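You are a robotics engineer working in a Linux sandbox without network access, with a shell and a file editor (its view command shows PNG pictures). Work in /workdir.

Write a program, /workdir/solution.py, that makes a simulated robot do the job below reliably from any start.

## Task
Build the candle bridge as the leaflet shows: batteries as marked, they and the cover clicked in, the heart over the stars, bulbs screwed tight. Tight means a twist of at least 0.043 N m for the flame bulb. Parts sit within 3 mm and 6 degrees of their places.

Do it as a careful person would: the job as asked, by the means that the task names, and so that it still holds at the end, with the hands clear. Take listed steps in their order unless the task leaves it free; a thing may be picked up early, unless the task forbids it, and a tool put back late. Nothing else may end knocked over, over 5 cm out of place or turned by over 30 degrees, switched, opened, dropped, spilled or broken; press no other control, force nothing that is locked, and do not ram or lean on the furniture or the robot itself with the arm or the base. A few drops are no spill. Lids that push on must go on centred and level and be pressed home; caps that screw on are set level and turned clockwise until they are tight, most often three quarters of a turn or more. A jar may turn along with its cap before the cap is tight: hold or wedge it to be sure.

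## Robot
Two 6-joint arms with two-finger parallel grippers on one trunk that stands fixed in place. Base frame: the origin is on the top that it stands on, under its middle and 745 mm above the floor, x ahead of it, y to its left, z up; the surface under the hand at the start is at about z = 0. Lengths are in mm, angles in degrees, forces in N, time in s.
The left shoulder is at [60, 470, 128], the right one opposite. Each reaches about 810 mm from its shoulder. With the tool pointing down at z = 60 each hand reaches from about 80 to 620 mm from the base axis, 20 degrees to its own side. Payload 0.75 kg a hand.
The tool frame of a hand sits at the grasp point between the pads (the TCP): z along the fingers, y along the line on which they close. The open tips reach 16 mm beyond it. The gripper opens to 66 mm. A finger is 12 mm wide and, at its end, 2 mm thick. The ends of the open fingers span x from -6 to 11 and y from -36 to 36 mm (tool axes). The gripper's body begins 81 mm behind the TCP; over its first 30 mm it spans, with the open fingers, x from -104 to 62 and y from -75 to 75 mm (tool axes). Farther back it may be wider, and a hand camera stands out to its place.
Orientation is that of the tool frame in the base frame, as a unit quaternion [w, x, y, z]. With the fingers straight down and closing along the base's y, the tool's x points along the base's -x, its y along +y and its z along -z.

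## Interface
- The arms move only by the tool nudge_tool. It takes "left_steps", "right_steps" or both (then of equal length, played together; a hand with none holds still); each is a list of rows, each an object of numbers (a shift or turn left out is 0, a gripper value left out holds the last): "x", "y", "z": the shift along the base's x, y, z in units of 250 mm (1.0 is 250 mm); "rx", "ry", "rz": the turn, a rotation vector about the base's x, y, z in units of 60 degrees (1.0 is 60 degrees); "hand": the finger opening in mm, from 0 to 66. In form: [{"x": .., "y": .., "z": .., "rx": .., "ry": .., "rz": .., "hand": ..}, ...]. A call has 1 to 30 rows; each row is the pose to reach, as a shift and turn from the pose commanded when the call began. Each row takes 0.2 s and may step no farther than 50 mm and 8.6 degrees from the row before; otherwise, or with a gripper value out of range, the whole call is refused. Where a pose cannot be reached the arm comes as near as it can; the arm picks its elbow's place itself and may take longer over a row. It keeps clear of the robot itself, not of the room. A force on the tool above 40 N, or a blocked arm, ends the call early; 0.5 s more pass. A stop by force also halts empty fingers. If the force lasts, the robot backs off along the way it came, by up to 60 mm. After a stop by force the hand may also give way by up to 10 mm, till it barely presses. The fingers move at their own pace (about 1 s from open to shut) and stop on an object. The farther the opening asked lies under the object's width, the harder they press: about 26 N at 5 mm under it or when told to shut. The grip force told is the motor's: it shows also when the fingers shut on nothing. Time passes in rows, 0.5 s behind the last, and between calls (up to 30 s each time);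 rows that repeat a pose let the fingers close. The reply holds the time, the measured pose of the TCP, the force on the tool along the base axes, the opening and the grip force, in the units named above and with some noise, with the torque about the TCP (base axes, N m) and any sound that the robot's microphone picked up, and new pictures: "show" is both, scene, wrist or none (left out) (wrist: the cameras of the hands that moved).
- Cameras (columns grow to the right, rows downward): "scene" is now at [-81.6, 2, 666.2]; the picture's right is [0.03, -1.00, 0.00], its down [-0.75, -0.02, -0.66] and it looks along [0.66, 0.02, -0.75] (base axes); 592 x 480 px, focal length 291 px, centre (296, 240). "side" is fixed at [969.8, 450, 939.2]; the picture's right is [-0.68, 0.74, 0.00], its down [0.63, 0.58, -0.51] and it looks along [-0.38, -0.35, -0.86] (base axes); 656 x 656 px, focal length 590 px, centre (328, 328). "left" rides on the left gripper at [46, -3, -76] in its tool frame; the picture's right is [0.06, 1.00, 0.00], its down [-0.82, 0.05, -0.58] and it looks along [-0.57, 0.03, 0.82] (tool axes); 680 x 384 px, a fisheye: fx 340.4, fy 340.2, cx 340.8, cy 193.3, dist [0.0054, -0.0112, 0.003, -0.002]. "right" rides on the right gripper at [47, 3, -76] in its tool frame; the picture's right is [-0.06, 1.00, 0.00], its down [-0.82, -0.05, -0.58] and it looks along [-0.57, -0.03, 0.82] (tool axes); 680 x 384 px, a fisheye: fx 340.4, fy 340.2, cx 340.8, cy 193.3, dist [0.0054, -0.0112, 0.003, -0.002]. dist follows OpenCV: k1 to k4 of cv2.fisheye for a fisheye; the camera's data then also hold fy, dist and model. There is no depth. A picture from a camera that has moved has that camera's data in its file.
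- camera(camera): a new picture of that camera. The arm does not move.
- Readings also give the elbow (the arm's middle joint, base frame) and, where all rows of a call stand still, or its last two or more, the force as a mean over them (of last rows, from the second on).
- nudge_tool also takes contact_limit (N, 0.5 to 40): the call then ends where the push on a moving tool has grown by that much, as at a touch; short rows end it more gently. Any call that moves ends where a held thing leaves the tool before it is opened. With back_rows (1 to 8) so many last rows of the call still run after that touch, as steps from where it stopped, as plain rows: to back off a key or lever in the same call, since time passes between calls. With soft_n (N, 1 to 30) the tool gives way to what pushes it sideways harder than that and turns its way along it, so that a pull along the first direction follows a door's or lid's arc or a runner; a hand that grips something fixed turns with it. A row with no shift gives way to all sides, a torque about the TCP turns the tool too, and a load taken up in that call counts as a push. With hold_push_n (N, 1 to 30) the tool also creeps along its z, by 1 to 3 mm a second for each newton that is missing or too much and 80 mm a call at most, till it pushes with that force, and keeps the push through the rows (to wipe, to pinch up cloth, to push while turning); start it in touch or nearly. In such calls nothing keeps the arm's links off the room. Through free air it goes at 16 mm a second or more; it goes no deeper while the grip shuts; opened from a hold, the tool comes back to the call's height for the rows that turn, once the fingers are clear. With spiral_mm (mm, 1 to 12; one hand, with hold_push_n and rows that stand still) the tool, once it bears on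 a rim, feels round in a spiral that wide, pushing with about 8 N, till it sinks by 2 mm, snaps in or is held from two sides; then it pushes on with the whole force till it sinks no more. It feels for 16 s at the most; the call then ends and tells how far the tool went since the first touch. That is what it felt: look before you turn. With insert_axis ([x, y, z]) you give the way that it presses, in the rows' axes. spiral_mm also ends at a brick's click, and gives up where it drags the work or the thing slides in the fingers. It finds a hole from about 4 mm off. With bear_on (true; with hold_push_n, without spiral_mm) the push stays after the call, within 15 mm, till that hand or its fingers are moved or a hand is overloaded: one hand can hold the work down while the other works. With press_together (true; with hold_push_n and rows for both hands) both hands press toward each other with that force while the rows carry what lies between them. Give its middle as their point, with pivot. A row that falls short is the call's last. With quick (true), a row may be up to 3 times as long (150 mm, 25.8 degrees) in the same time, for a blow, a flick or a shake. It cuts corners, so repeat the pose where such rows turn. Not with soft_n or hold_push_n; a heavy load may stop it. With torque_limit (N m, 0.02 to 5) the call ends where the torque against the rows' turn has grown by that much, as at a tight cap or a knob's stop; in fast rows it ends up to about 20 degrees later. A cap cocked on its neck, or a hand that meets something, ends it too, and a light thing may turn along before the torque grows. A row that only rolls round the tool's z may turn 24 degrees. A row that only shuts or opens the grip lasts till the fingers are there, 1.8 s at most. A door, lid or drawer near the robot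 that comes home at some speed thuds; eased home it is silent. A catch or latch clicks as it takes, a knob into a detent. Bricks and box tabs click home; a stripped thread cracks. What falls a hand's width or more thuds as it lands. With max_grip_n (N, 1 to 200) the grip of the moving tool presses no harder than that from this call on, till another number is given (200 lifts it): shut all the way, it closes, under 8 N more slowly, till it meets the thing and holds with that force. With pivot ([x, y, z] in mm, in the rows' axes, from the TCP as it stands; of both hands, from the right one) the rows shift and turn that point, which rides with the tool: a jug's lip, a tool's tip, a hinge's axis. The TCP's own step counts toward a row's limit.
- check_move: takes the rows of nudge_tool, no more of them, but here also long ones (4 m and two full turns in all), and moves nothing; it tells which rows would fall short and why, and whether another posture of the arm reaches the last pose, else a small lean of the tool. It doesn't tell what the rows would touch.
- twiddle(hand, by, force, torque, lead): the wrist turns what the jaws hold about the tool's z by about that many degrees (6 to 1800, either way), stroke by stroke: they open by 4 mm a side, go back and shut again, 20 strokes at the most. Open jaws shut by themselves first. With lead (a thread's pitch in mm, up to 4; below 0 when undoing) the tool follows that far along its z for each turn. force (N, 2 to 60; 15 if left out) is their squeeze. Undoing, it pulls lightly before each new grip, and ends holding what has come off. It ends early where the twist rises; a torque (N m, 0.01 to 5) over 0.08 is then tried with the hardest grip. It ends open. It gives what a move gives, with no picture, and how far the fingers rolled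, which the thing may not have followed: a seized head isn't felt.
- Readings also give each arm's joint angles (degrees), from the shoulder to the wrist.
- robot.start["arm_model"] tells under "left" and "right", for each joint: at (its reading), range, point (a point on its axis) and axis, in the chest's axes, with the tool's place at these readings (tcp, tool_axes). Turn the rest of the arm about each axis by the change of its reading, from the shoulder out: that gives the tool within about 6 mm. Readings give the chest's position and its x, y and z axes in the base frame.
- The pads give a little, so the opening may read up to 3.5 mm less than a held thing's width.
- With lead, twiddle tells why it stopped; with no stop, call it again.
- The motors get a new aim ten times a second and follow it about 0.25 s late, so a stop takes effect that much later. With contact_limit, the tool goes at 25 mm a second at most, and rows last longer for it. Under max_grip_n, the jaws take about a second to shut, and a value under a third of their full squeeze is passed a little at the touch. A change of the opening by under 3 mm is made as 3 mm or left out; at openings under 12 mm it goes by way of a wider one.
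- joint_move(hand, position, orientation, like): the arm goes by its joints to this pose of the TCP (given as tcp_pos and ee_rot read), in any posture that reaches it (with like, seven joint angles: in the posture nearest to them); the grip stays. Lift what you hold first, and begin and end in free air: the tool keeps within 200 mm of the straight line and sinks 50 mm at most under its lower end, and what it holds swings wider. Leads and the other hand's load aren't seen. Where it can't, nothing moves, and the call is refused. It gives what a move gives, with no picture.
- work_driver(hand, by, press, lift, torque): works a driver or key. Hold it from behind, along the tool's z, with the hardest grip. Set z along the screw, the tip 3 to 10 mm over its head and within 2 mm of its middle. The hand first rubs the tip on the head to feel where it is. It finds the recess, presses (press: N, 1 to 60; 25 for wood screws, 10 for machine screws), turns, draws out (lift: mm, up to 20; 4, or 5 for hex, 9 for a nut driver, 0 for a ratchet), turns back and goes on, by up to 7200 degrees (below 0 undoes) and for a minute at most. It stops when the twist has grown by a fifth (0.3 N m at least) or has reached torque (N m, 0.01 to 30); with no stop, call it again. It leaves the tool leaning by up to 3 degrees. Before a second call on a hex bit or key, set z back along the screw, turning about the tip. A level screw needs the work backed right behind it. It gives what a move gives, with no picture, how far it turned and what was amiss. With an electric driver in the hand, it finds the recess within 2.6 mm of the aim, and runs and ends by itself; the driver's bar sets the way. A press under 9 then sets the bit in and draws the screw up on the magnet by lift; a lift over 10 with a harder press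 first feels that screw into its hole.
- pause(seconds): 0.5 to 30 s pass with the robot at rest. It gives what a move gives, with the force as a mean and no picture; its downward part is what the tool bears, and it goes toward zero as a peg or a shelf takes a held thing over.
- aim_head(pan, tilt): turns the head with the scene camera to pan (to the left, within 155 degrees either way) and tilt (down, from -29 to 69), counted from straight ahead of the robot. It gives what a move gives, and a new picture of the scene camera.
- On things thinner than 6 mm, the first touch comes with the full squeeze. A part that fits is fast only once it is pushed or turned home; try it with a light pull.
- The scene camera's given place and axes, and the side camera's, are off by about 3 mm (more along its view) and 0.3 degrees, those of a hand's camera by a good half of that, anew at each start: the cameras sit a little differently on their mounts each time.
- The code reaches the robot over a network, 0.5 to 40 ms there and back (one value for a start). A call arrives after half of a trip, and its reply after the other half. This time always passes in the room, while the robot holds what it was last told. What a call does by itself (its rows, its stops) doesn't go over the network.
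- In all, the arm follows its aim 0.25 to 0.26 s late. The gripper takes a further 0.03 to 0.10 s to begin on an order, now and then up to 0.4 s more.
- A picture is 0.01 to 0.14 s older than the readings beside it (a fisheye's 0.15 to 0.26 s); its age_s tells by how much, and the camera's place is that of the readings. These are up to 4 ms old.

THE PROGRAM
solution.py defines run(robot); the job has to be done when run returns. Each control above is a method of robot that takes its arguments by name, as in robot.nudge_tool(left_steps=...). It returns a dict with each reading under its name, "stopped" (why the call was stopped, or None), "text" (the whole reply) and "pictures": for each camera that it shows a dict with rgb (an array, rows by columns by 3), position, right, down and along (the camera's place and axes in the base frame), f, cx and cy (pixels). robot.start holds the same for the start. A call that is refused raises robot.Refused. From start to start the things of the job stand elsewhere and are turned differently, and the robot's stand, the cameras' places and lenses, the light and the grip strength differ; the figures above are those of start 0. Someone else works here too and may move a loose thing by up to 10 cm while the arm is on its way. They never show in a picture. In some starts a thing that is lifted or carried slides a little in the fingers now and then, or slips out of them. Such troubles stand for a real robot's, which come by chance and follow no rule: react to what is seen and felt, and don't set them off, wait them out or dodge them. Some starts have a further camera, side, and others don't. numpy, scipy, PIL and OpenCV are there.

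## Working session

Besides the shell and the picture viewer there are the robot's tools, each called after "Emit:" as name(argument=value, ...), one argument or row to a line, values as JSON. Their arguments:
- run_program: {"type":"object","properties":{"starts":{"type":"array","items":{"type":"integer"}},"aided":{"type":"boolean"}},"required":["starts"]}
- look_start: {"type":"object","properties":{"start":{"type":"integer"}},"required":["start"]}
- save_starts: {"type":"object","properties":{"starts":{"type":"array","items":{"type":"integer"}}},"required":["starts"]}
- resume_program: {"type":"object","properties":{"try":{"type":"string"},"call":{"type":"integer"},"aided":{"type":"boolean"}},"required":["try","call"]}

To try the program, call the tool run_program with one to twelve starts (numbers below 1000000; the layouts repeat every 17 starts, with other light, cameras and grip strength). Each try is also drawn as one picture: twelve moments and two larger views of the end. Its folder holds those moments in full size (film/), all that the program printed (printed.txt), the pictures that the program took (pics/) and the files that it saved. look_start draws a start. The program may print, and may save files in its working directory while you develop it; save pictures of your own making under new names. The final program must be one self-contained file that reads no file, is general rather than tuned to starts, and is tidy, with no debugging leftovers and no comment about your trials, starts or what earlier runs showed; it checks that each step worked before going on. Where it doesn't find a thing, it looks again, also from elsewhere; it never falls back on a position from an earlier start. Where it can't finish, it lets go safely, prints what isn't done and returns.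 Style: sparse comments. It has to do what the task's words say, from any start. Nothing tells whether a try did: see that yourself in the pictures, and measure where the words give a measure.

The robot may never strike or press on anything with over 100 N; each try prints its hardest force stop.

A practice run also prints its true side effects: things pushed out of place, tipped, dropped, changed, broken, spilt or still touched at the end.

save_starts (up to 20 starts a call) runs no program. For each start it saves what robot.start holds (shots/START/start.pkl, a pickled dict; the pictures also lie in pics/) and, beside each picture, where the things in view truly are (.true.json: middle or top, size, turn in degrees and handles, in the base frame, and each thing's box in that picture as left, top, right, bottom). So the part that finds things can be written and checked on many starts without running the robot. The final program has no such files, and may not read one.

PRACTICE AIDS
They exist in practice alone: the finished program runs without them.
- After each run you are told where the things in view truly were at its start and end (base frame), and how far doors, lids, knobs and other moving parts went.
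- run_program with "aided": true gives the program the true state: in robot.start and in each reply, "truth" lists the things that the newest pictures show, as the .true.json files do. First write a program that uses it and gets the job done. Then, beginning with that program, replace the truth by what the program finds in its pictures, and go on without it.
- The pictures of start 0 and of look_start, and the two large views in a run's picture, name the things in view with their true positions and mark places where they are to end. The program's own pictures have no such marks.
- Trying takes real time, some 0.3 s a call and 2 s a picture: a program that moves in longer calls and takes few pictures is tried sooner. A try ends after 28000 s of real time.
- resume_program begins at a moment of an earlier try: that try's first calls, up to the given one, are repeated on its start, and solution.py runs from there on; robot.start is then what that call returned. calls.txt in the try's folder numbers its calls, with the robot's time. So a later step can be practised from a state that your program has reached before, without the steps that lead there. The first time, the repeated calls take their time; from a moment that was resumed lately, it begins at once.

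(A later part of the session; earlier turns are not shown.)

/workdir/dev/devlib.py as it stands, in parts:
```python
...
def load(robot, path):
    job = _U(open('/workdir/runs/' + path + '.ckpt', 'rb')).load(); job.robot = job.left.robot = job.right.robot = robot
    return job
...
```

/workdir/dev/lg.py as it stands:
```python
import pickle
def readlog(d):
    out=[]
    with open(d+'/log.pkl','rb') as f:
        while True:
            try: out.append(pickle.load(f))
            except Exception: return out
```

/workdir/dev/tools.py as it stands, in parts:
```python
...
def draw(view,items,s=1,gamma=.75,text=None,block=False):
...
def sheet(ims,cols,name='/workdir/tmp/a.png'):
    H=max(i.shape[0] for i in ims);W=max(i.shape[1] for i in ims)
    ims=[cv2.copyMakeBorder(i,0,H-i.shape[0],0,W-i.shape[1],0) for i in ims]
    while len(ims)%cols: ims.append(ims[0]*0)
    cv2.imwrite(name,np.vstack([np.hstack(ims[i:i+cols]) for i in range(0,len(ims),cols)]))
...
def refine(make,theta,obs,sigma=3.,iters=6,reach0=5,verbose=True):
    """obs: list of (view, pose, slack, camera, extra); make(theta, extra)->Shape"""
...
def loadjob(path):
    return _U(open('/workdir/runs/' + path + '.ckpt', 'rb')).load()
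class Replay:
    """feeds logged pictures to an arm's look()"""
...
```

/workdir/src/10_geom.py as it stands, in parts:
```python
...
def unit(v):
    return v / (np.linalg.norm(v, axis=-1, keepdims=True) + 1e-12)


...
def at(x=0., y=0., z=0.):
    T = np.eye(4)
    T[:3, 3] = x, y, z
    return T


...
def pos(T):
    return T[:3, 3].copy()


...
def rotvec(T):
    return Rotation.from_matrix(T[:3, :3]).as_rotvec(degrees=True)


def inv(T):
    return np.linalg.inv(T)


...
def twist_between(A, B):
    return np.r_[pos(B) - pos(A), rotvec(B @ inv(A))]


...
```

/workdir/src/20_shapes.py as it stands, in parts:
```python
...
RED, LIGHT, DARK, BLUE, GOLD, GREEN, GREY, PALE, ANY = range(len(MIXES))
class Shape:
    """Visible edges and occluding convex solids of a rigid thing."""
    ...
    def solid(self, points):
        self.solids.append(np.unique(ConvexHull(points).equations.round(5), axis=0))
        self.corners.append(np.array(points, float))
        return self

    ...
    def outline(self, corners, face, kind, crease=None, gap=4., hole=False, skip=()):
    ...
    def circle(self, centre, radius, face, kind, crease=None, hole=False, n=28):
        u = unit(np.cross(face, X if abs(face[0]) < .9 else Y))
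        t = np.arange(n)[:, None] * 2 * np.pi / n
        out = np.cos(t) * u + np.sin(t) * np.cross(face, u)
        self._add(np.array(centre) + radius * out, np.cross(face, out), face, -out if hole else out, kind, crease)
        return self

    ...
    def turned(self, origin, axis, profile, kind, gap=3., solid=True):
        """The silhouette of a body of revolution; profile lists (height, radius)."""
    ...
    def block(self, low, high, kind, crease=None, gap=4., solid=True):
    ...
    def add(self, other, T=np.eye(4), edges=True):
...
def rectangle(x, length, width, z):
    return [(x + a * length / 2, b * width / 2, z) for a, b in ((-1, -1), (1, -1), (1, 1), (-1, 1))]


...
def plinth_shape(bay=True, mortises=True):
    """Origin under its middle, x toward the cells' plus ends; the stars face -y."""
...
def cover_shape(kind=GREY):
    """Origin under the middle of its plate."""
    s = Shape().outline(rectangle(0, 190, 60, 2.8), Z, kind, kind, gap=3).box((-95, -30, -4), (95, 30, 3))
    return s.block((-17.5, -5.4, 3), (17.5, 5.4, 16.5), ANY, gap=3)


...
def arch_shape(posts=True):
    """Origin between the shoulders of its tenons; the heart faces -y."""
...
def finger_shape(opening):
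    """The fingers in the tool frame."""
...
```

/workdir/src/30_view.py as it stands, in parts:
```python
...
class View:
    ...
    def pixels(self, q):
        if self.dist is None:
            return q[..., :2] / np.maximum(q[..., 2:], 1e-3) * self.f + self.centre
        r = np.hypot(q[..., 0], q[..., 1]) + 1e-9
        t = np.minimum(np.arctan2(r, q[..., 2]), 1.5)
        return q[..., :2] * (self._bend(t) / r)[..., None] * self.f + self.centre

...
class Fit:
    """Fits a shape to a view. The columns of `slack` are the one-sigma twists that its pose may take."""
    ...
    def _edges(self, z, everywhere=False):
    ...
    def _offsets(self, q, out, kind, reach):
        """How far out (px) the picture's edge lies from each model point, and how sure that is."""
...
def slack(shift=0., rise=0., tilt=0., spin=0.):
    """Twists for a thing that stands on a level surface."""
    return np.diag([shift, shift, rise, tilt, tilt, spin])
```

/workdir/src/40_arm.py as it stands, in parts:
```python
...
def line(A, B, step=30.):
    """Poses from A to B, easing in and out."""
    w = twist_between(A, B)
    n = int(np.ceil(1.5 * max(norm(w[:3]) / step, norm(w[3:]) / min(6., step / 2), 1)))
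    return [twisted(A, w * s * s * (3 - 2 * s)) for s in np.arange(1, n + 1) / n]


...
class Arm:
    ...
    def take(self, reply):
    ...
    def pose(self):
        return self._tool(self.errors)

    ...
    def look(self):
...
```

View /workdir/tmp/a.png

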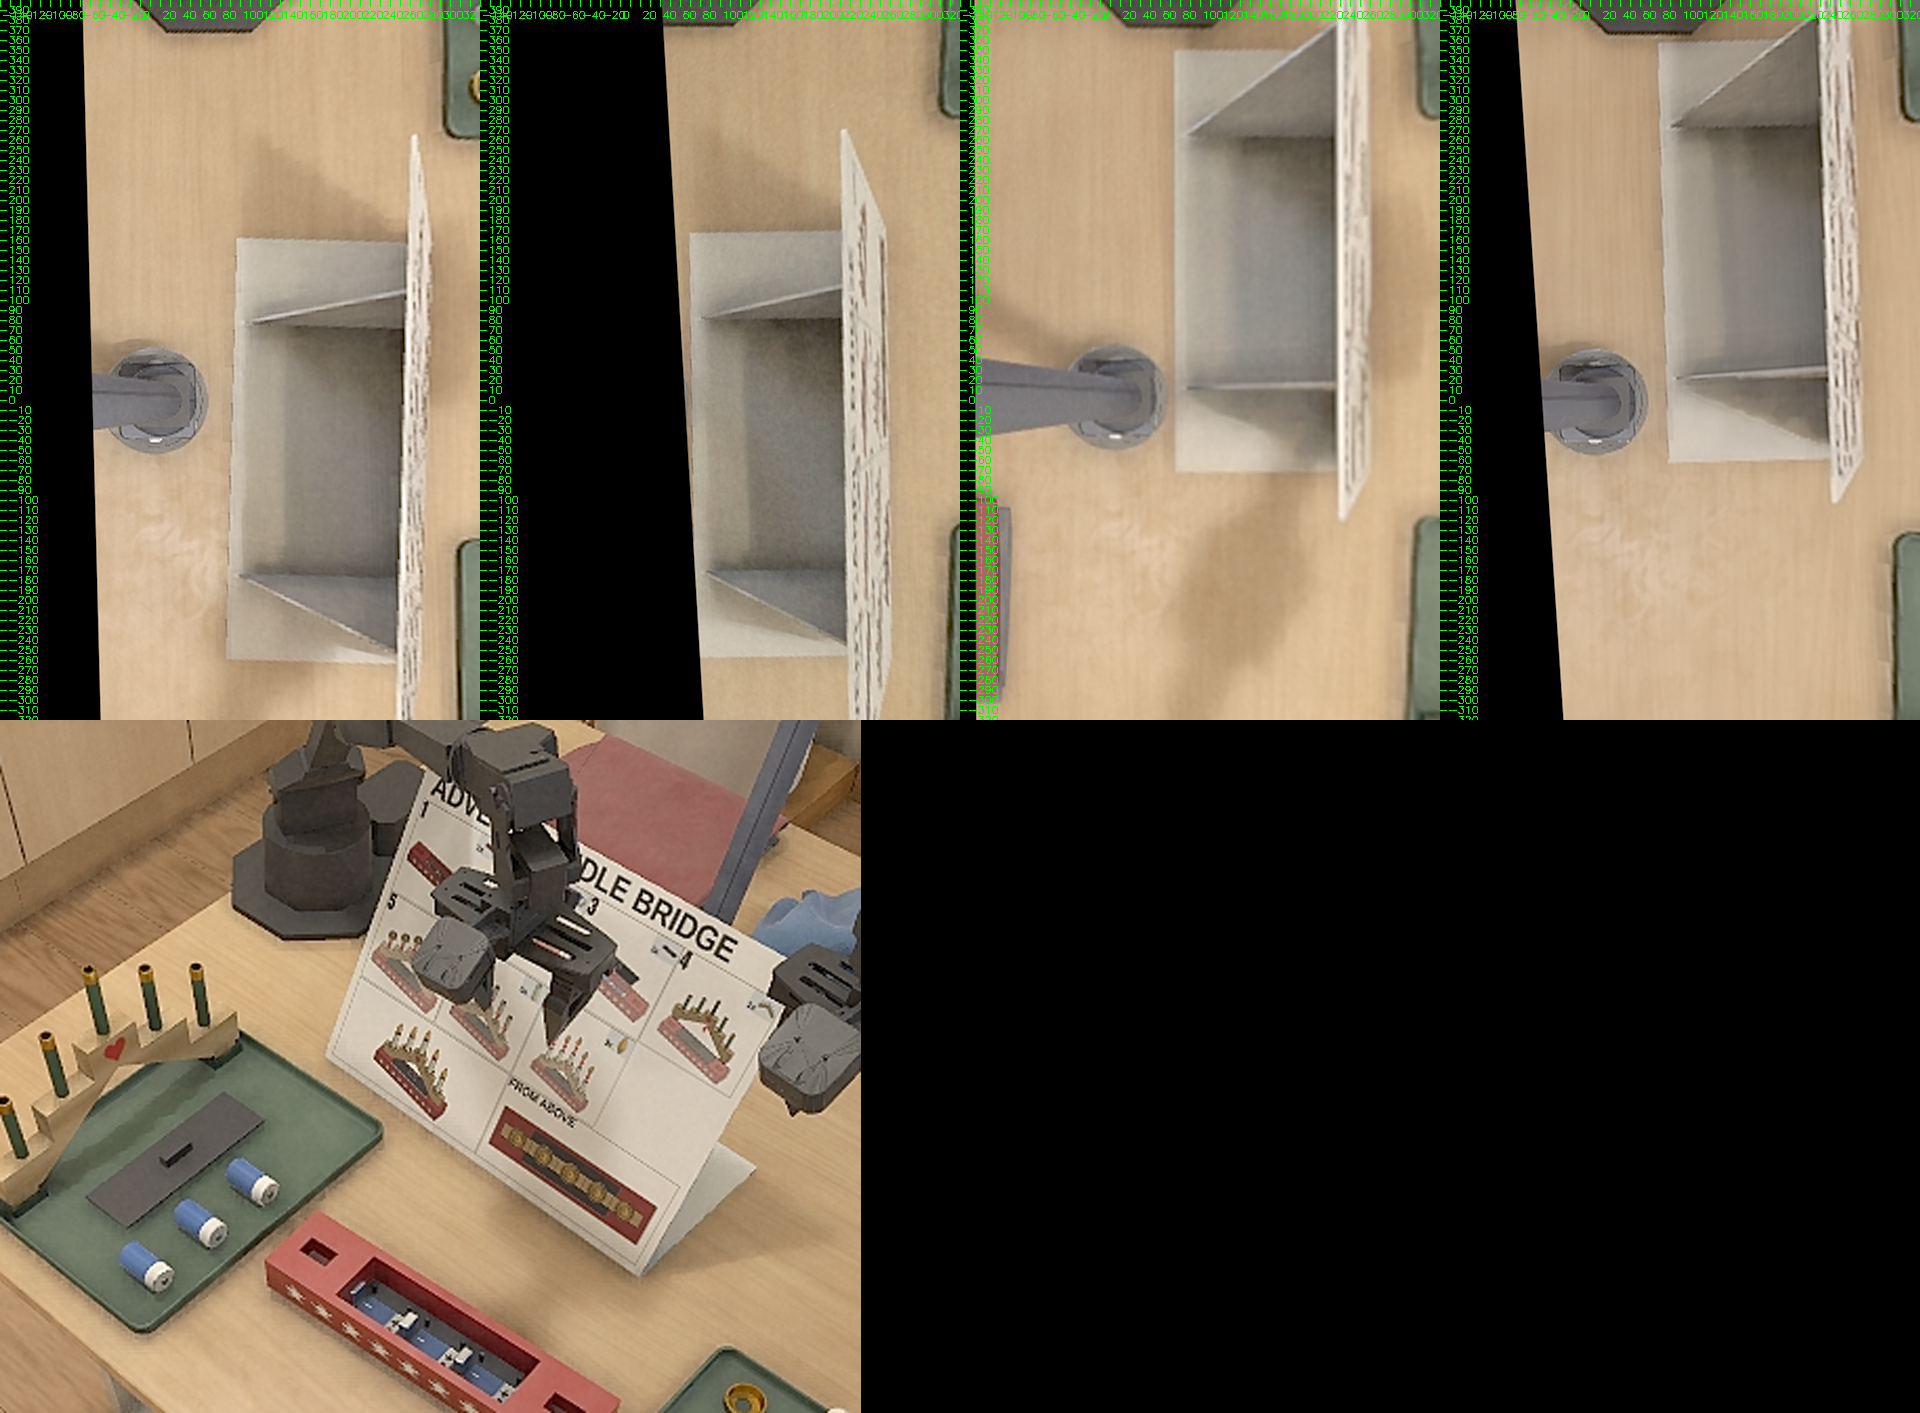

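```bash
cd /workdir
cd dev && python3 - <<'P'
from tools import *
for run in ('013_start10','017_start10','022_start10','016_start10'):
    for n,k,r in readlog('../runs/'+run):
        if r and ('heard' in r.get('text','') or r.get('stopped')): print(run,n,{a:r[a] for a in r if a in('heard','stopped')})
P
cat x7.py | sed -n 4,45p | cut -c1-190; sed -n '/def run/,$p' x9.py | cut -c1-190; cat g1.py | head -50 | cut -c1-200
```

```text
013_start10 nudge_tool {'stopped': None, 'heard': 'snap'}
017_start10 nudge_tool {'stopped': None, 'heard': 'snap'}
022_start10 nudge_tool {'stopped': 'stopped in row 4 (left hand): the held thing left the tool; the commanded pose is now the measured one'}
TIPS = at(-2.5, 0, -17)
def level(T): return flat(*pos(T), yaw_of(T))
def bring(self, arm, host, target, above, shape=None):
    goal = lambda: target() @ inv(arm.grip)
    self.travel(arm, arm.within(up(goal(), above + 35)))
    self.sight(arm, host, shape=shape, view=self.inspect(arm))
    arm.go(up(goal(), above), step=15.)
    self.need(arm, host, shape=shape, view=self.inspect(arm))
    ok = arm.settle(up(goal(), above))
    self.note(f'hover {ok} {twist_between(goal(), arm.pose)}', arm)
    return goal()
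def push(self, arm, goal, forces):
    for F in forces:
        arm.bear(up(goal, arm.pose[2, 3] - goal[2, 3]), F)
        self.note(f'push {F} {twist_between(goal, arm.pose)} {extra(arm)}', arm)
        if any('heard' in l for l in extra(arm)): return True
def run(robot):
    j = load(begin(robot), '014_start10/cells'); _AIDED[0] = True
    arm, plinth = j.right, j.plinth
    for c, x in zip(j.cells, SEATS): c.pose = plinth.pose @ at(x, 0, SEAT_Z)
    _WATCH.update(['candle plinth', 'battery cover']); _NEAR[0] = 900
    cover = j.cover; cover.shape = cover_shape()
    hold = lambda T, t, lean: level(T) @ at(z=5.5) @ turn(X * lean) @ downward(0, t) @ TIPS
    cover.pose = cover.pose @ turn(Z * 180)
    tilt = j.least_tilt(arm, lambda t: [up(hold(plinth.pose @ at(z=42), t, 0), 30)]); say('tilt', tilt)
    say([(l, j.clearance(arm, [up(hold(cover.pose, tilt, l), h) for h in (0, 15, 30, 50, 75)], skip=[cover], opening=28)) for l in (0, 6, 9, 12, 15)])
    j.grasp(arm, cover, lambda: hold(cover.pose, tilt, 0), 30, 12, 30, weight=.4, lean=-11); cover.shape = cover_shape(ANY)
    j.note('gripped', arm)
    arm.go(shifted(arm.pose, (0, 10, 30)), step=15.); j.inspect(arm); j.note('lifted', arm)
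    goal = bring(j, arm, plinth, lambda: plinth.pose @ at(0, 0, 42), 14, shape=plinth_shape(bay=False))
    arm.glide(up(goal, 3), step=4.); arm.look(); push(j, arm, goal, (2, 4, 8, 12, 16, 20, 24, 28)); arm.look()
    arm.rest(); j.release(arm, 32); arm.go(up(arm.pose, 45), step=10.); arm.fingers(OPEN); arm.look(); j.note('cover'); save(j, 'cover')
    _WATCH.clear(); _WATCH.update(['candle plinth', 'stepped arch'])
    arch = j.arch
    hold = lambda T, t: level(T) @ at(z=87) @ downward(0, t) @ TIPS
    tilt = j.least_tilt(arm, lambda t: [up(hold(plinth.pose @ at(z=42), t), 32)]); say('tilt', tilt)
    say(j.clearance(arm, [up(hold(arch.pose, tilt), h) for h in (0, 15, 30, 50, 75)], opening=44))
    j.grasp(arm, arch, lambda: hold(arch.pose, tilt), 44, 24, 40, weight=1.6)
    j.note('gripped', arm)
    arm.go(shifted(arm.pose, (0, 0, 30)), step=10.); j.inspect(arm); j.note('lifted', arm); save(j, 'archup')
    goal = bring(j, arm, plinth, lambda: plinth.pose @ at(0, 0, 42), 25, shape=plinth_shape(bay=False)); save(j, 'archover')
    arm.glide(up(goal, 15), step=3.); arm.look(); j.note('low', arm); push(j, arm, goal, (2, 4, 8, 12, 16)); arm.look()
def run(robot):
    j = load(begin(robot), '018_start10/watch'); _AIDED[0] = True
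    arm, plinth, eye = j.right, j.plinth, j.left
    _WATCH.update(['candle plinth', 'stepped arch']); _NEAR[0] = 900
    goal = lambda dx=0, dy=0, r=0: plinth.pose @ flat(dx, dy, 42, r) @ inv(arm.grip)
    T = vantage(eye, carry(plinth.pose, (70, 0, 40)), -132, 250, 42)
    say('vantage', pos(T), eye.stretch(T), eye.joints_for(T), j.clearance(eye, [T]))
    j.travel(eye, T)
    for k in range(2):
        arm.settle(up(goal(), 24))
        watch(j, eye, arm, plinth, plinth_shape(bay=False), arch_shape())
    for dx, dy, r in ((0, 0, 0), (0, 1.5, 0), (0, -1.5, 0), (1.5, 0, 0), (-1.5, 0, 0), (0, 3, 0), (0, -3, 0), (3, 0, 0), (-3, 0, 0), (0, 0, .8), (0, 0, -.8)):
        arm.go(up(goal(dx, dy, r), 24), step=6.); arm.settle(up(goal(dx, dy, r), 24))
        arm.glide(up(goal(dx, dy, r), 11), step=3.)
        j.note(f'try {dx} {dy} {r}: {twist_between(goal(), arm.pose)} {extra(arm)}', arm)
        g = arm.grip; watch(j, eye, arm, plinth, plinth_shape(bay=False), arch_shape()); arm.grip = g
    arm.go(up(goal(), 24), step=6.); watch(j, eye, arm, plinth, plinth_shape(bay=False), arch_shape()); arm.settle(up(goal(), 24))
    arm.glide(up(goal(), 0), step=3.); j.note('low', arm); push(j, arm, goal(), (2, 4, 8, 12, 16)); watch(j, eye, arm, plinth, plinth_shape(bay=False), arch_shape())
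    arm.rest(); j.release(arm, 44); arm.go(arm.within(up(arm.pose, 100)), step=15.); j.park(arm); j.note('done'); save(j, 'arch')
import sys; sys.path.insert(0,'dev')
from vis0 import *
D='runs/004_start13/'
def model(g):
    e=rect(0,336,76,42,(60,14))+rect(0,g[0],g[1],42,(36,12))+rect(g[2],g[3],g[4],42,(6,4))+rect(-g[2],g[3],g[4],42,(6,4))
    return np.vstack([a for a,b in e]),np.vstack([b for a,b in e])
polyL=np.array([[0,185],[90,180],[230,112],[238,150],[165,384],[0,384]]);polyR=np.array([[680,195],[600,200],[448,122],[438,158],[512,384],[680,384]])
M=np.zeros((384,680),np.uint8);cv2.fillPoly(M,[polyL,polyR],1);M=cv2.dilate(M,np.ones((15,15)))
def search(c,uv,n,w):
    L=np.log(cv2.GaussianBlur(c.rgb.astype(np.float32),(0,0),.8)+15)
    t=np.arange(-w,w+.01,.5); pts=uv[:,None]+n[:,None]*t[None,:,None]
    pr=np.stack([map_coordinates(c.rgb[...,k].astype(float),[pts[...,1],pts[...,0]],order=1) for k in range(3)],-1)
    from scipy.ndimage import gaussian_filter1d as gf
    g=np.linalg.norm(gf(pr,2,axis=1,order=1),axis=2)
    i=np.argmax((g*np.exp(-(t/w)**2))[:,1:-1],1)+1; k=np.arange(len(i))
    a,b,cc=g[k,i-1],g[k,i],g[k,i+1]; o=t[i]+.5*np.clip(.5*(a-cc)/(a-2*b+cc-1e-9),-1,1)
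    ok=(uv[:,0]>8)&(uv[:,0]<672)&(uv[:,1]>4)&(uv[:,1]<380)&(b>1.2)
    ok[ok]&=M[uv[ok,1].astype(int),uv[ok,0].astype(int)]==0
    return o,ok
if __name__=='__main__':
    names=['v00','v01','v02','v05','v06','v07','v08','v09','v11']
    cams=[load(D+n+'.pkl') for n in names]
    for c,n in zip(cams,names):
        o,y=([470,70,0],90) if n=='v00' else ([525,83,0],89)
        c.p=rz(y).T@(c.p-o); c.R=rz(y).T@c.R; c.p0,c.R0=c.p.copy(),c.R.copy()
    g=np.array([180,54,136,30,18.])
    for w in (24,18,12,8,5,4,3,3):
        P,T=model(g); obs=[]
        for c in cams:
            uv=c.proj(P); t=c.proj(P+T*.5)-uv; t/=np.linalg.norm(t,axis=1)[:,None]; n=np.c_[t[:,1],-t[:,0]]
            o,ok=search(c,uv,n,w); obs.append((uv+n*o[:,None],n,ok))
        def res(x):
            P,_=model(x[:5]); r=[(x[:5]-g)*(1 if w>8 else .01)]
            for i,(c,(q,n,ok)) in enumerate(zip(cams,obs)):
                d=x[5+6*i:11+6*i]; r.append(((c.proj(P,c.p+d[:3],mat(d[3:])@c.R)-q)*n).sum(1)[ok]); r.append(d*.05)
            return np.concatenate(r)
        s=least_squares(res,np.r_[g,np.zeros(6*len(cams))],loss='cauchy',f_scale=max(.5,w/6),max_nfev=25); g=s.x[:5]
        for i,c in enumerate(cams):
            d=s.x[5+6*i:11+6*i]; c.p=c.p+d[:3]; c.R=mat(d[3:])@c.R
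        print(w,g,np.median(abs(s.fun)))
    ims=[]
    for c,n in zip(cams,names):
        print(n,c.p-c.p0,rv(c.R@c.R0.T))
        im=c.rgb[:,:,::-1].copy()
        for u in c.proj(model(g)[0]): cv2.circle(im,tuple(int(v) for v in np.round(u)),1,(0,255,0),-1)
        ims.append(im)
    cv2.imwrite('tmp/a.png',np.vstack([np.hstack(ims[i:i+3]) for i in (0,3,6)]))
    pickle.dump(dict(zip(names,cams)),open('tmp/cams_plinth.pkl','wb'))
```

```bash
cd /workdir/dev && cat > r1.py <<'P'
from tools import *
names='w half e1 e2 s1 s2 s3 apex foot pr tall brass tx tl tw td hole pitch'.split()
t0=[12,155,30,90,34,69,104,68,115,6.5,70.5,59.2,135,15,9,18.5,4.7,60]
def make(t,extra):
    w,half,e1,e2,s1,s2,s3,apex,foot,pr,tall,brass,tx,tl,tw,td,hole,pitch=t
    s=Shape()
    h=[(0,apex),(foot,0),(half,0),(half,s1),(e2,s1),(e2,s2),(e1,s2),(e1,s3)]
    prof=h+[(-x,z) for x,z in h[:0:-1]]
    for y in (-w,w): s.outline([(x,y,z) for x,z in prof],Y*np.sign(y),ANY,ANY,gap=5.13)
    st=(s1,s2,s3,s2,s1)
    for (a,b),z in zip(((-half,-e2),(-e2,-e1),(-e1,e1),(e1,e2),(e2,half)),st):
        x=(a+b)/2; s.outline(rectangle(x,b-a,2*w,z),Z,ANY,gap=5.13,skip=(3,) if x>0 else (1,) if x<0 else ())
    k=apex/foot
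    for sign in (-1,1):
        for piece in ([(0,apex),(e1,apex-k*e1),(e1,s3),(0,s3)],[(e1,apex-k*e1),(e2,apex-k*e2),(e2,s2),(e1,s2)],[(e2,apex-k*e2),(foot,0),(half,0),(half,s1),(e2,s1)]):
            s.solid([(sign*x,y,z) for x,z in piece for y in (-w,w)])
        if extra=='up': s.block((sign*tx-tl,-tw,-td),(sign*tx+tl,tw,0),ANY,gap=2.13)
    p=Shape().turned((0,0,0),Z,[(0,pr),(tall,pr)],None)
    p.turned((0,0,0),Z,[(1,pr),(58,pr)],ANY,solid=False).foot((0,0,0),pr,Z,DARK,12)
    p.turned((0,0,0),Z,[(60,pr),(69.5,pr)],ANY,solid=False).foot((0,0,brass),pr,Z,GOLD,14).circle((0,0,tall),hole,Z,LIGHT,LIGHT,hole=True,n=16)
    for i,z in zip(range(-2,3),st): s.add(p,at(i*pitch,0,z))
    return s
def gather():
    obs=[]
    for run,ck,keep in (('018_start10','017_start10/archup',None),('019_start10','018_start10/watch',None),('020_start10','019_start10/arch',6)):
        j=loadjob(ck); j.left.robot=Replay(); n=0
        for i,(nm,k,r) in enumerate(readlog('../runs/'+run)):
            if r and 'right_tcp_pos' in r: j.right.take(r); j.left.take(r)
            if nm=='camera' and k['camera']=='left':
                n+=1
                if keep and n>keep-1: break
                j.left.robot.rep=r; v=j.left.look(); seated=run.startswith('020')
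                T=j.plinth.pose@at(z=42.5) if seated else j.right.pose@j.right.grip
                if not seated: v.blocker.add(finger_shape(j.right.opening),inv(v.pose)@j.right.pose)
                plain=v.blocker; v.blocker=Shape().add(plain).add(arch_shape(),inv(v.pose)@T,edges=False).add(cover_shape(),inv(v.pose)@j.plinth.pose@at(z=42),edges=False)
                f=Fit(v,plinth_shape(bay=False,mortises=not seated),j.plinth.pose,slack(1,.2,.05,.3)); P=j.plinth.pose
                v.pose=P@inv(f.pose)@f.camera; v.pblock=v.blocker; v.blocker=Shape().add(plain).add(plinth_shape(),inv(v.pose)@P,edges=False)
                obs.append((v,T,P,'seated' if seated else 'up',f.matched,f.seen))
    return obs
if __name__=='__main__':
    obs=gather(); pickle.dump(obs,open('../tmp/archobs.pkl','wb'))
    use=[o for i,o in enumerate(obs) if o[3]=='seated' or i<4 or i%5==0]
    sl=np.diag([4,4,4,2,2,2.])
    th,fits=refine(make,t0,[(v,T,sl,False,e) for v,T,P,e,*_ in use],sigma=[1,2,1,1,1,1,.01,2,3,.5,1,1,.01,1,1,1,.5,.01],iters=6,reach0=4,verbose=False)
    print(dict(zip(names,th.round(2).tolist())))
    for f,o in zip(fits,use):
        rel=inv(o[2])@f.pose; print(o[3:],f.matched,f.seen,pos(rel),rotvec(rel))
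    sheet([draw(o[0],[f],s=2,gamma=.6) for f,o in zip(fits,use)][2:12:3],2)
P
time python3 r1.py
```

```text
sd [0.04 0.14 0.17 0.14 0.11 0.08 0.01 0.15 0.31 0.02 0.11 0.1  0.01 0.1  0.11 0.21 0.04 0.01]
{'w': 11.83, 'half': 154.77, 'e1': 29.91, 'e2': 89.98, 's1': 33.87, 's2': 69.01, 's3': 104.0, 'apex': 67.28, 'foot': 113.32, 'pr': 6.52, 'tall': 70.3, 'brass': 58.91, 'tx': 135.0, 'tl': 15.11, 'tw': 8.95, 'td': 17.44, 'hole': 4.64, 'pitch': 60.0}
('up', 130, 178) 410 448 [-0.13 -2.45 71.18] [-1.06 -0.85 -0.41]
('up', 110, 149) 317 373 [-1.   -1.77 71.51] [-1.31 -0.51 -0.12]
('up', 86, 148) 397 455 [-0.14 -1.39 71.79] [-0.73 -0.77 -0.29]
('up', 104, 149) 382 427 [-1.32 -1.14 62.41] [-0.3   0.29  0.21]
('up', 69, 122) 359 396 [ 0.34 -1.26 51.71] [-0.21 -0.22 -0.16]
('up', 104, 150) 370 416 [ 0.77  0.7  60.55] [-0.79 -0.79  0.73]
('up', 84, 147) 388 432 [ 1.8  -1.18 61.39] [-0.14  0.02 -0.27]
('seated', 80, 80) 403 429 [ 0.02 -0.21 43.63] [-0.7  -0.1  -0.01]
('seated', 78, 81) 246 289 [-1.38  0.42 43.77] [-0.36 -0.15 -0.03]
('seated', 21, 21) 322 385 [-0.77  0.84 44.57] [-0.07 -0.27  0.06]
('seated', 32, 33) 265 293 [-2.71  0.71 45.44] [0.17 0.07 0.12]
('seated', 104, 121) 218 238 [-0.56  0.82 44.62] [ 0.36 -0.21  0.09]
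real	0m31.250s
user	0m30.457s
sys	0m2.388s
```

View /workdir/tmp/a.png

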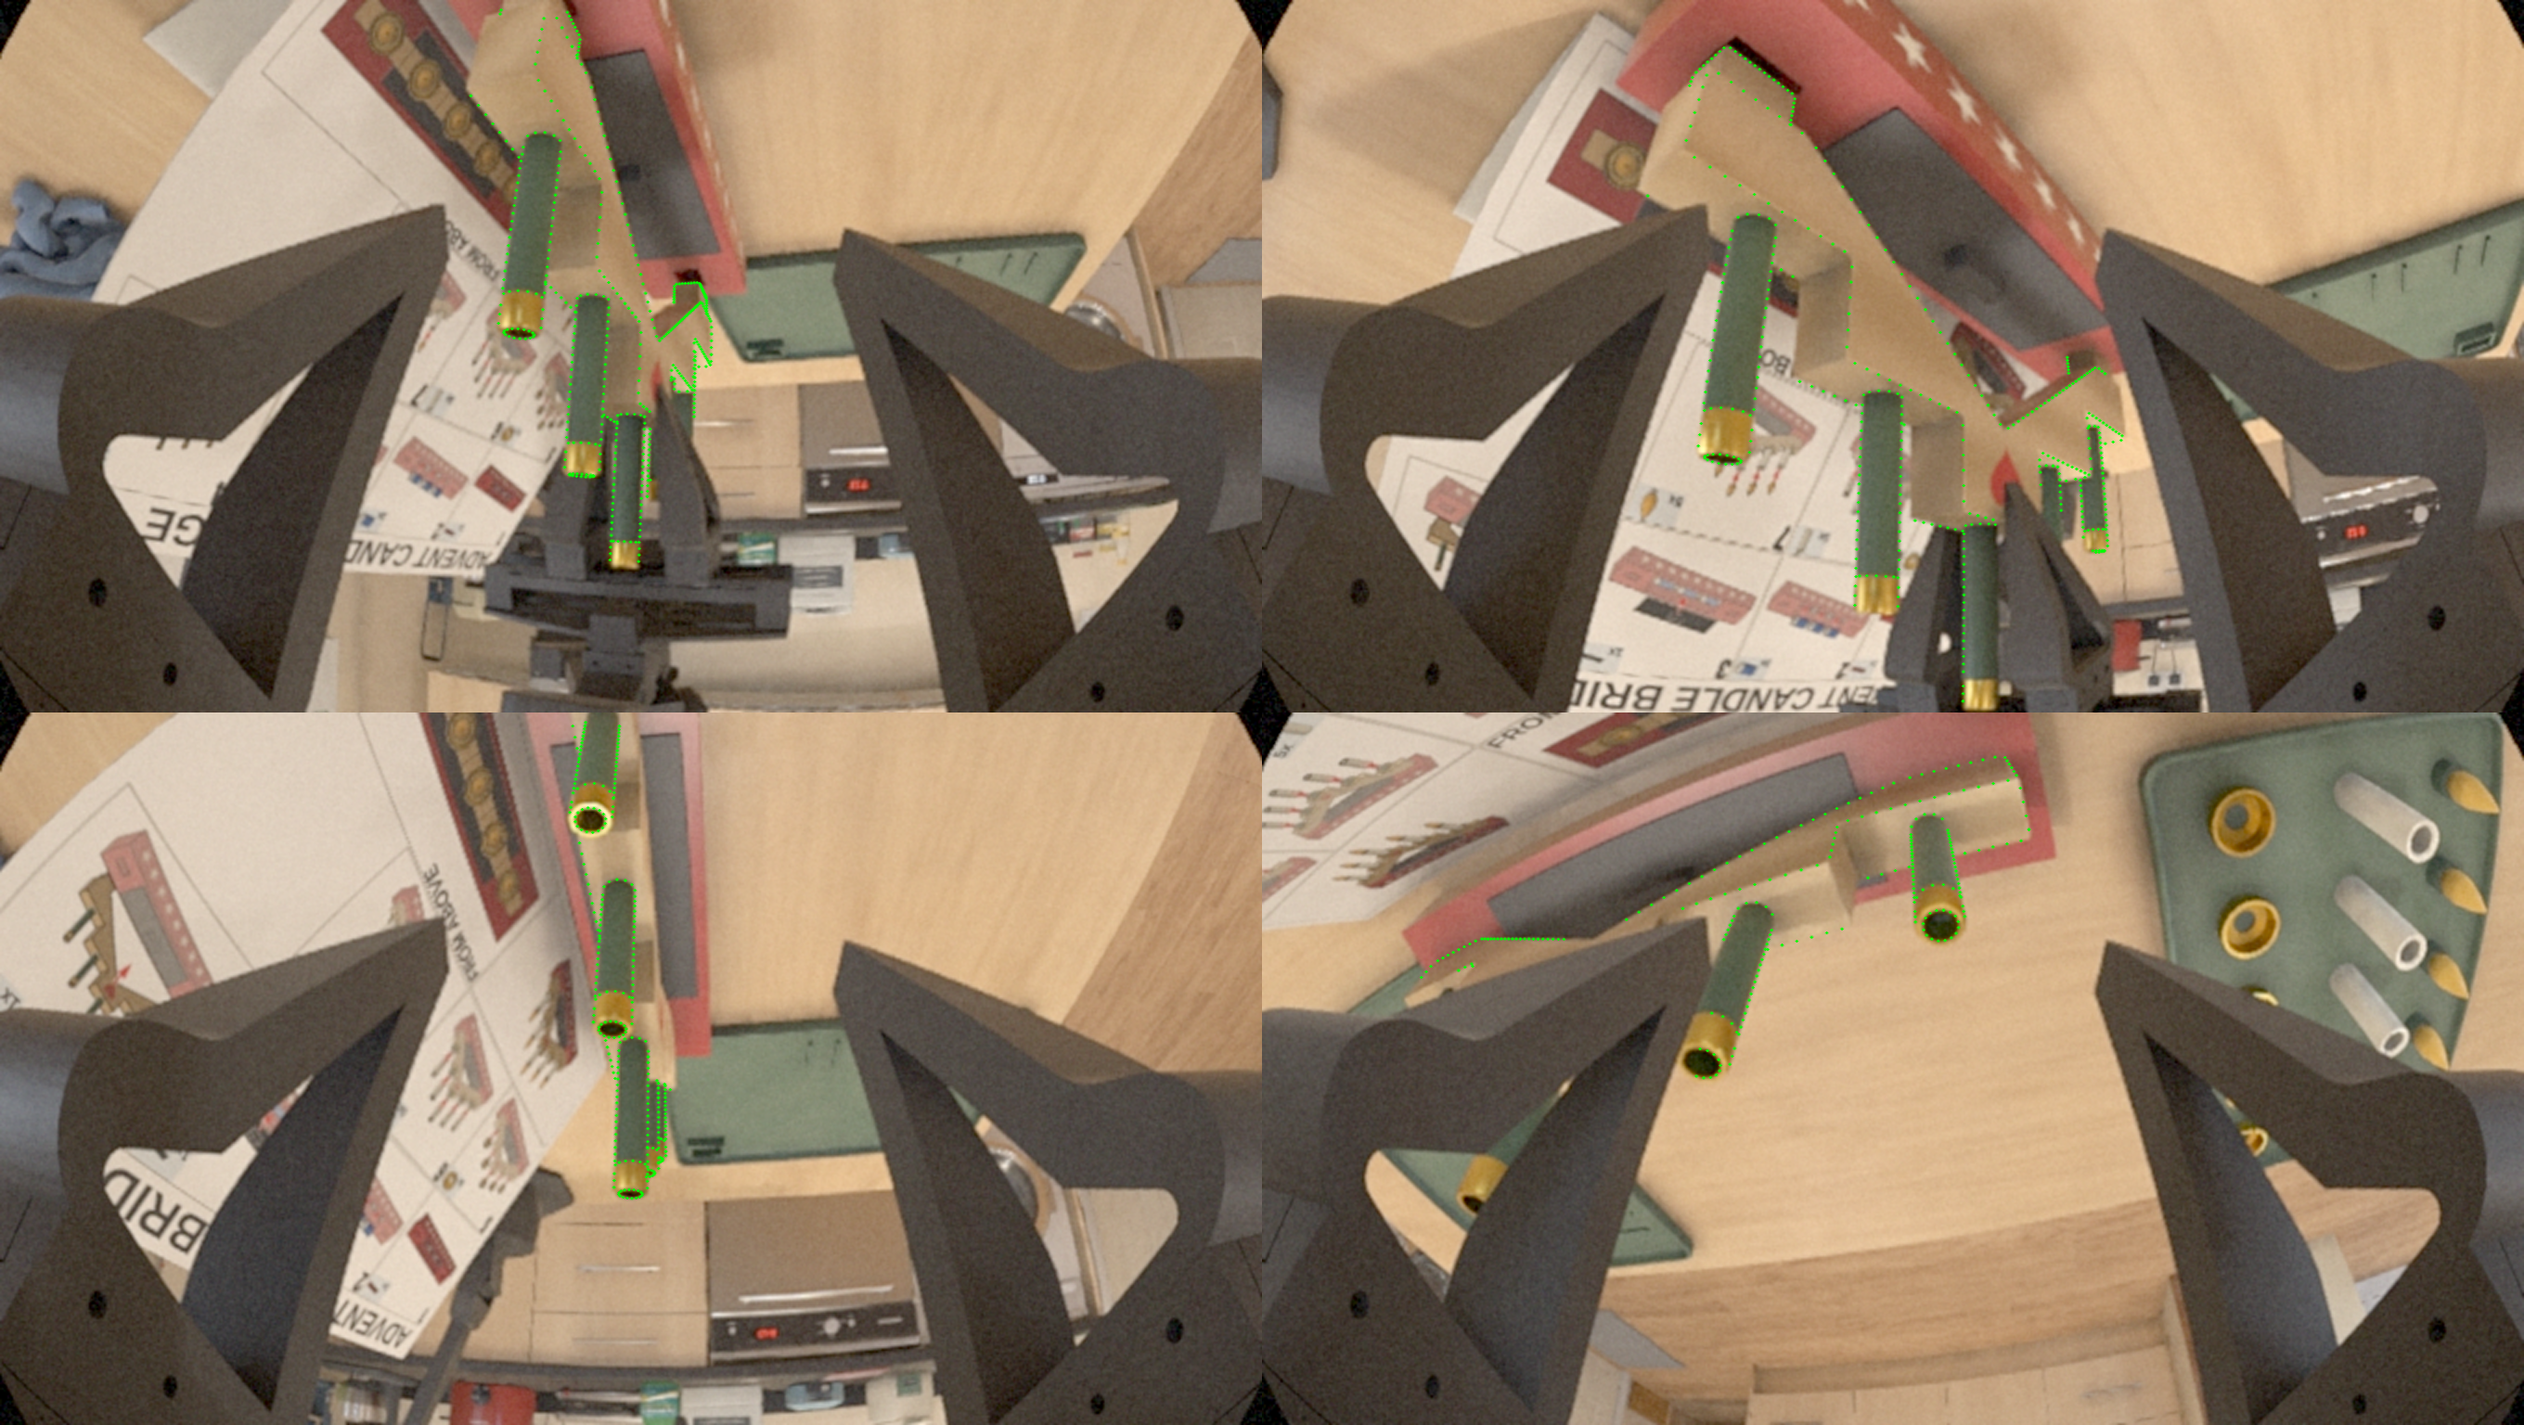

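```bash
cd /workdir/dev && cat >> tools.py <<'P'
def resid(f,s=2,gamma=.6,gain=6):
    v=f.view; im=draw(v,[],s=s,gamma=gamma); q,out,kind,_=f._edges(f.z); off,sure=f._offsets(q,out,kind,2.5)
    u=v.pixels(q); n=unit(v.pixels(q+.2*out)-u)
    for a,b,o,su in zip(u,n,off,sure):
        p=((a+.5)*s-.5); c=(0,255,0) if su>.3 and abs(o)<1.2 else (255,0,0) if su<=.3 else (0,0,255)
        cv2.line(im,tuple(int(x) for x in p*8),tuple(int(x) for x in (p+b*o*s*gain*(su>.3))*8),c,1,cv2.LINE_AA,3); cv2.circle(im,tuple(int(x) for x in p*8),10,c,-1,cv2.LINE_AA,3)
    return im
P
cat > r2.py <<'P'
from tools import *
obs=pickle.load(open('../tmp/archobs.pkl','rb'))
ims=[]
for i in (3,4):
    v,T,P,e,*_=obs[i]; v.blocker=v.pblock
    f=Fit(v,plinth_shape(bay=False),P,np.diag([3,3,3,1,1,1.]),camera=False); print(f.matched,f.seen,twist_between(P,f.pose))
    ims.append(resid(f,s=3)[:640,350:1750])
sheet(ims,1)
P
python3 r2.py
```

```text
104 150 [-0.5  -0.28 -0.39 -0.16  0.77  0.22]
115 159 [-0.38 -0.15 -0.23 -0.02  0.52  0.07]
```

View /workdir/tmp/a.png

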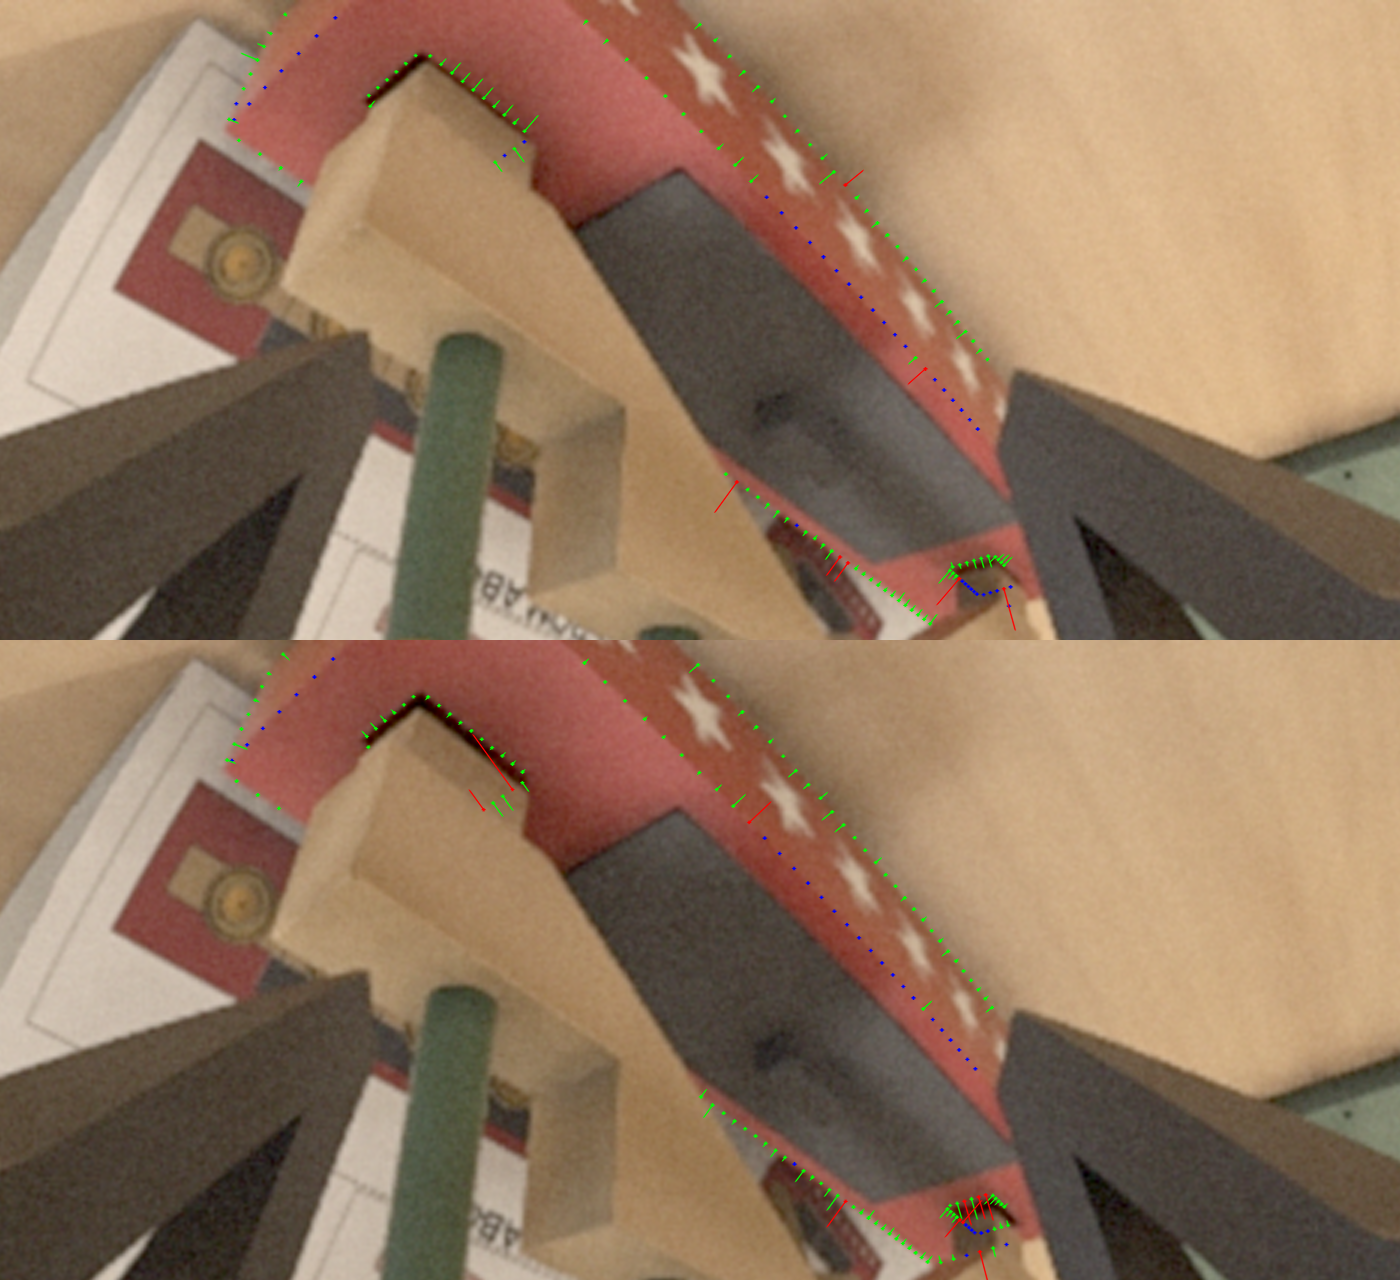

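```bash
cd /workdir && grep -E '^(try|rel|vantage|low|push)' runs/019_start10/notes.txt | sed -E 's/\[ +/[/g; s/ +/ /g; s/right at.* F / F /; s/tq.*//; s/sd.*//' | cut -c1-150; cat dev/x8.py | sed -n '/def run/,$p' | cut -c1-170
```

```text
vantage [385.7 192.1 162.2] 488.4301677417562 [-27.8 17.6 84.2 -29.2 86.3 108.8] [97.5]
rel [-1.1 -1.3 62. ] [-0.3 0.2 0.2] 
rel [0.2 -0.9 65.2] [-0.2 0. -0.3] 
try 0 0 0: [0.4 0. 9.3 0. -0.3 0. ] []  F [13.3 24.5 2.9] 
rel [0.7 -0.9 51.3] [-0.3 -0.2 0. ] 
try 0 1.5 0: [-2.3 -0.2 20.1 0.8 -0.3 -0.2] []  F [-1.2 -2.5 -2.8] 
rel [0. 1.7 62.4] [-0.4 -0.1 -0.1] 
try 0 -1.5 0: [1.3 0.3 7.5 -0.2 0. -0.2] []  F [13. 24.6 2.1] 
rel [0.7 -1.5 50. ] [-0.3 0. -0. ] 
try 1.5 0 0: [1.1 1. 9.4 -0.3 0. -0.2] []  F [11.8 21.3 2.1] 
rel [1. -1.4 52.3] [-0.3 0.1 -0. ] 
try -1.5 0 0: [0.3 -1.9 7.2 -0.4 -0.1 -0.1] []  F [13.4 23.8 1.8] 
rel [0.4 -1.4 50. ] [-0.8 -1.1 -0.1] 
try 0 3 0: [-2.1 -1. 18.2 0.2 -0.5 0.2] []  F [9.9 17.6 8.2] 
rel [1.4 0.3 61.2] [-1.1 -0.9 0.6] 
try 0 -3 0: [1.6 1.5 18.1 0.7 -0.4 0.3] []  F [9.7 18. 5.2] 
rel [1. -3.3 61.5] [-1. 0.8 0.7] 
try 3 0 0: [1.1 3. 8.7 -0.3 0.2 -0.2] []  F [12.2 22.7 2.3] 
rel [1.5 -1.9 52. ] [-0.4 1.4 0.1] 
try -3 0 0: [-0.3 -2.8 7.1 -0.3 -0.1 0. ] []  F [11.5 21.2 2.1] 
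rel [1.3 -2.2 50.4] [-0.8 -0.9 0.1] 
try 0 0 0.8: [-1. -0.6 18.8 0.6 -0.4 0.6] []  F [9.7 16.5 8.6] 
rel [2.5 -1.6 62. ] [-0.8 -0.1 0.6] 
try 0 0 -0.8: [-0.6 -0.6 18.7 0.5 -0.2 -0.7] []  F [9.5 16.6 8.2] 
rel [2.3 -1.6 62.1] [-0.5 -0. -0.4] 
rel [0.9 -1.1 67.3] [-0.4 0.5 0.1] 
low  F [11.4 20.2 4.5] 
push 2 [0.3 0. 3.1 0.2 -0.4 0. ] []  F [9.8 18.1 4.2] 
push 4 [0. -0.5 3.2 0. -0.3 0.1] []  F [8.4 15.3 3.3] 
push 8 [-0.1 -0.4 3.4 0.1 -0.4 0.1] []  F [0.1 1.5 -1.6] 
push 12 [-0.1 -0.5 3.4 0.1 -0.4 0.1] []  F [7. 12.7 9.4] 
push 16 [-0.4 -0.6 3.3 0.1 -0.4 0.1] []  F [6.6 12.7 12.4] 
rel [0.9 -1.5 45.5] [-0.6 -0. 0.1] 
def run(robot):
    j = load(begin(robot), '017_start10/archup'); _AIDED[0] = True
    arm, plinth, eye = j.right, j.plinth, j.left
    _WATCH.update(['candle plinth', 'stepped arch']); _NEAR[0] = 900
    j.cover.pose = plinth.pose @ at(z=42)
    goal = lambda: plinth.pose @ at(z=42) @ inv(arm.grip)
    j.travel(arm, up(goal(), 30)); j.note('over', arm)
    for head, dist, down in ((-120, 300, 28), (-135, 270, 30), (-110, 320, 35)):
        T = vantage(eye, carry(plinth.pose, (30, 0, 60)), head, dist, down)
        say('vantage', pos(T), eye.stretch(T), eye.joints_for(T), j.clearance(eye, [T]))
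        j.travel(eye, T)
        watch(j, eye, arm, plinth, plinth_shape(bay=False), arch_shape())
    save(j, 'watch')
```

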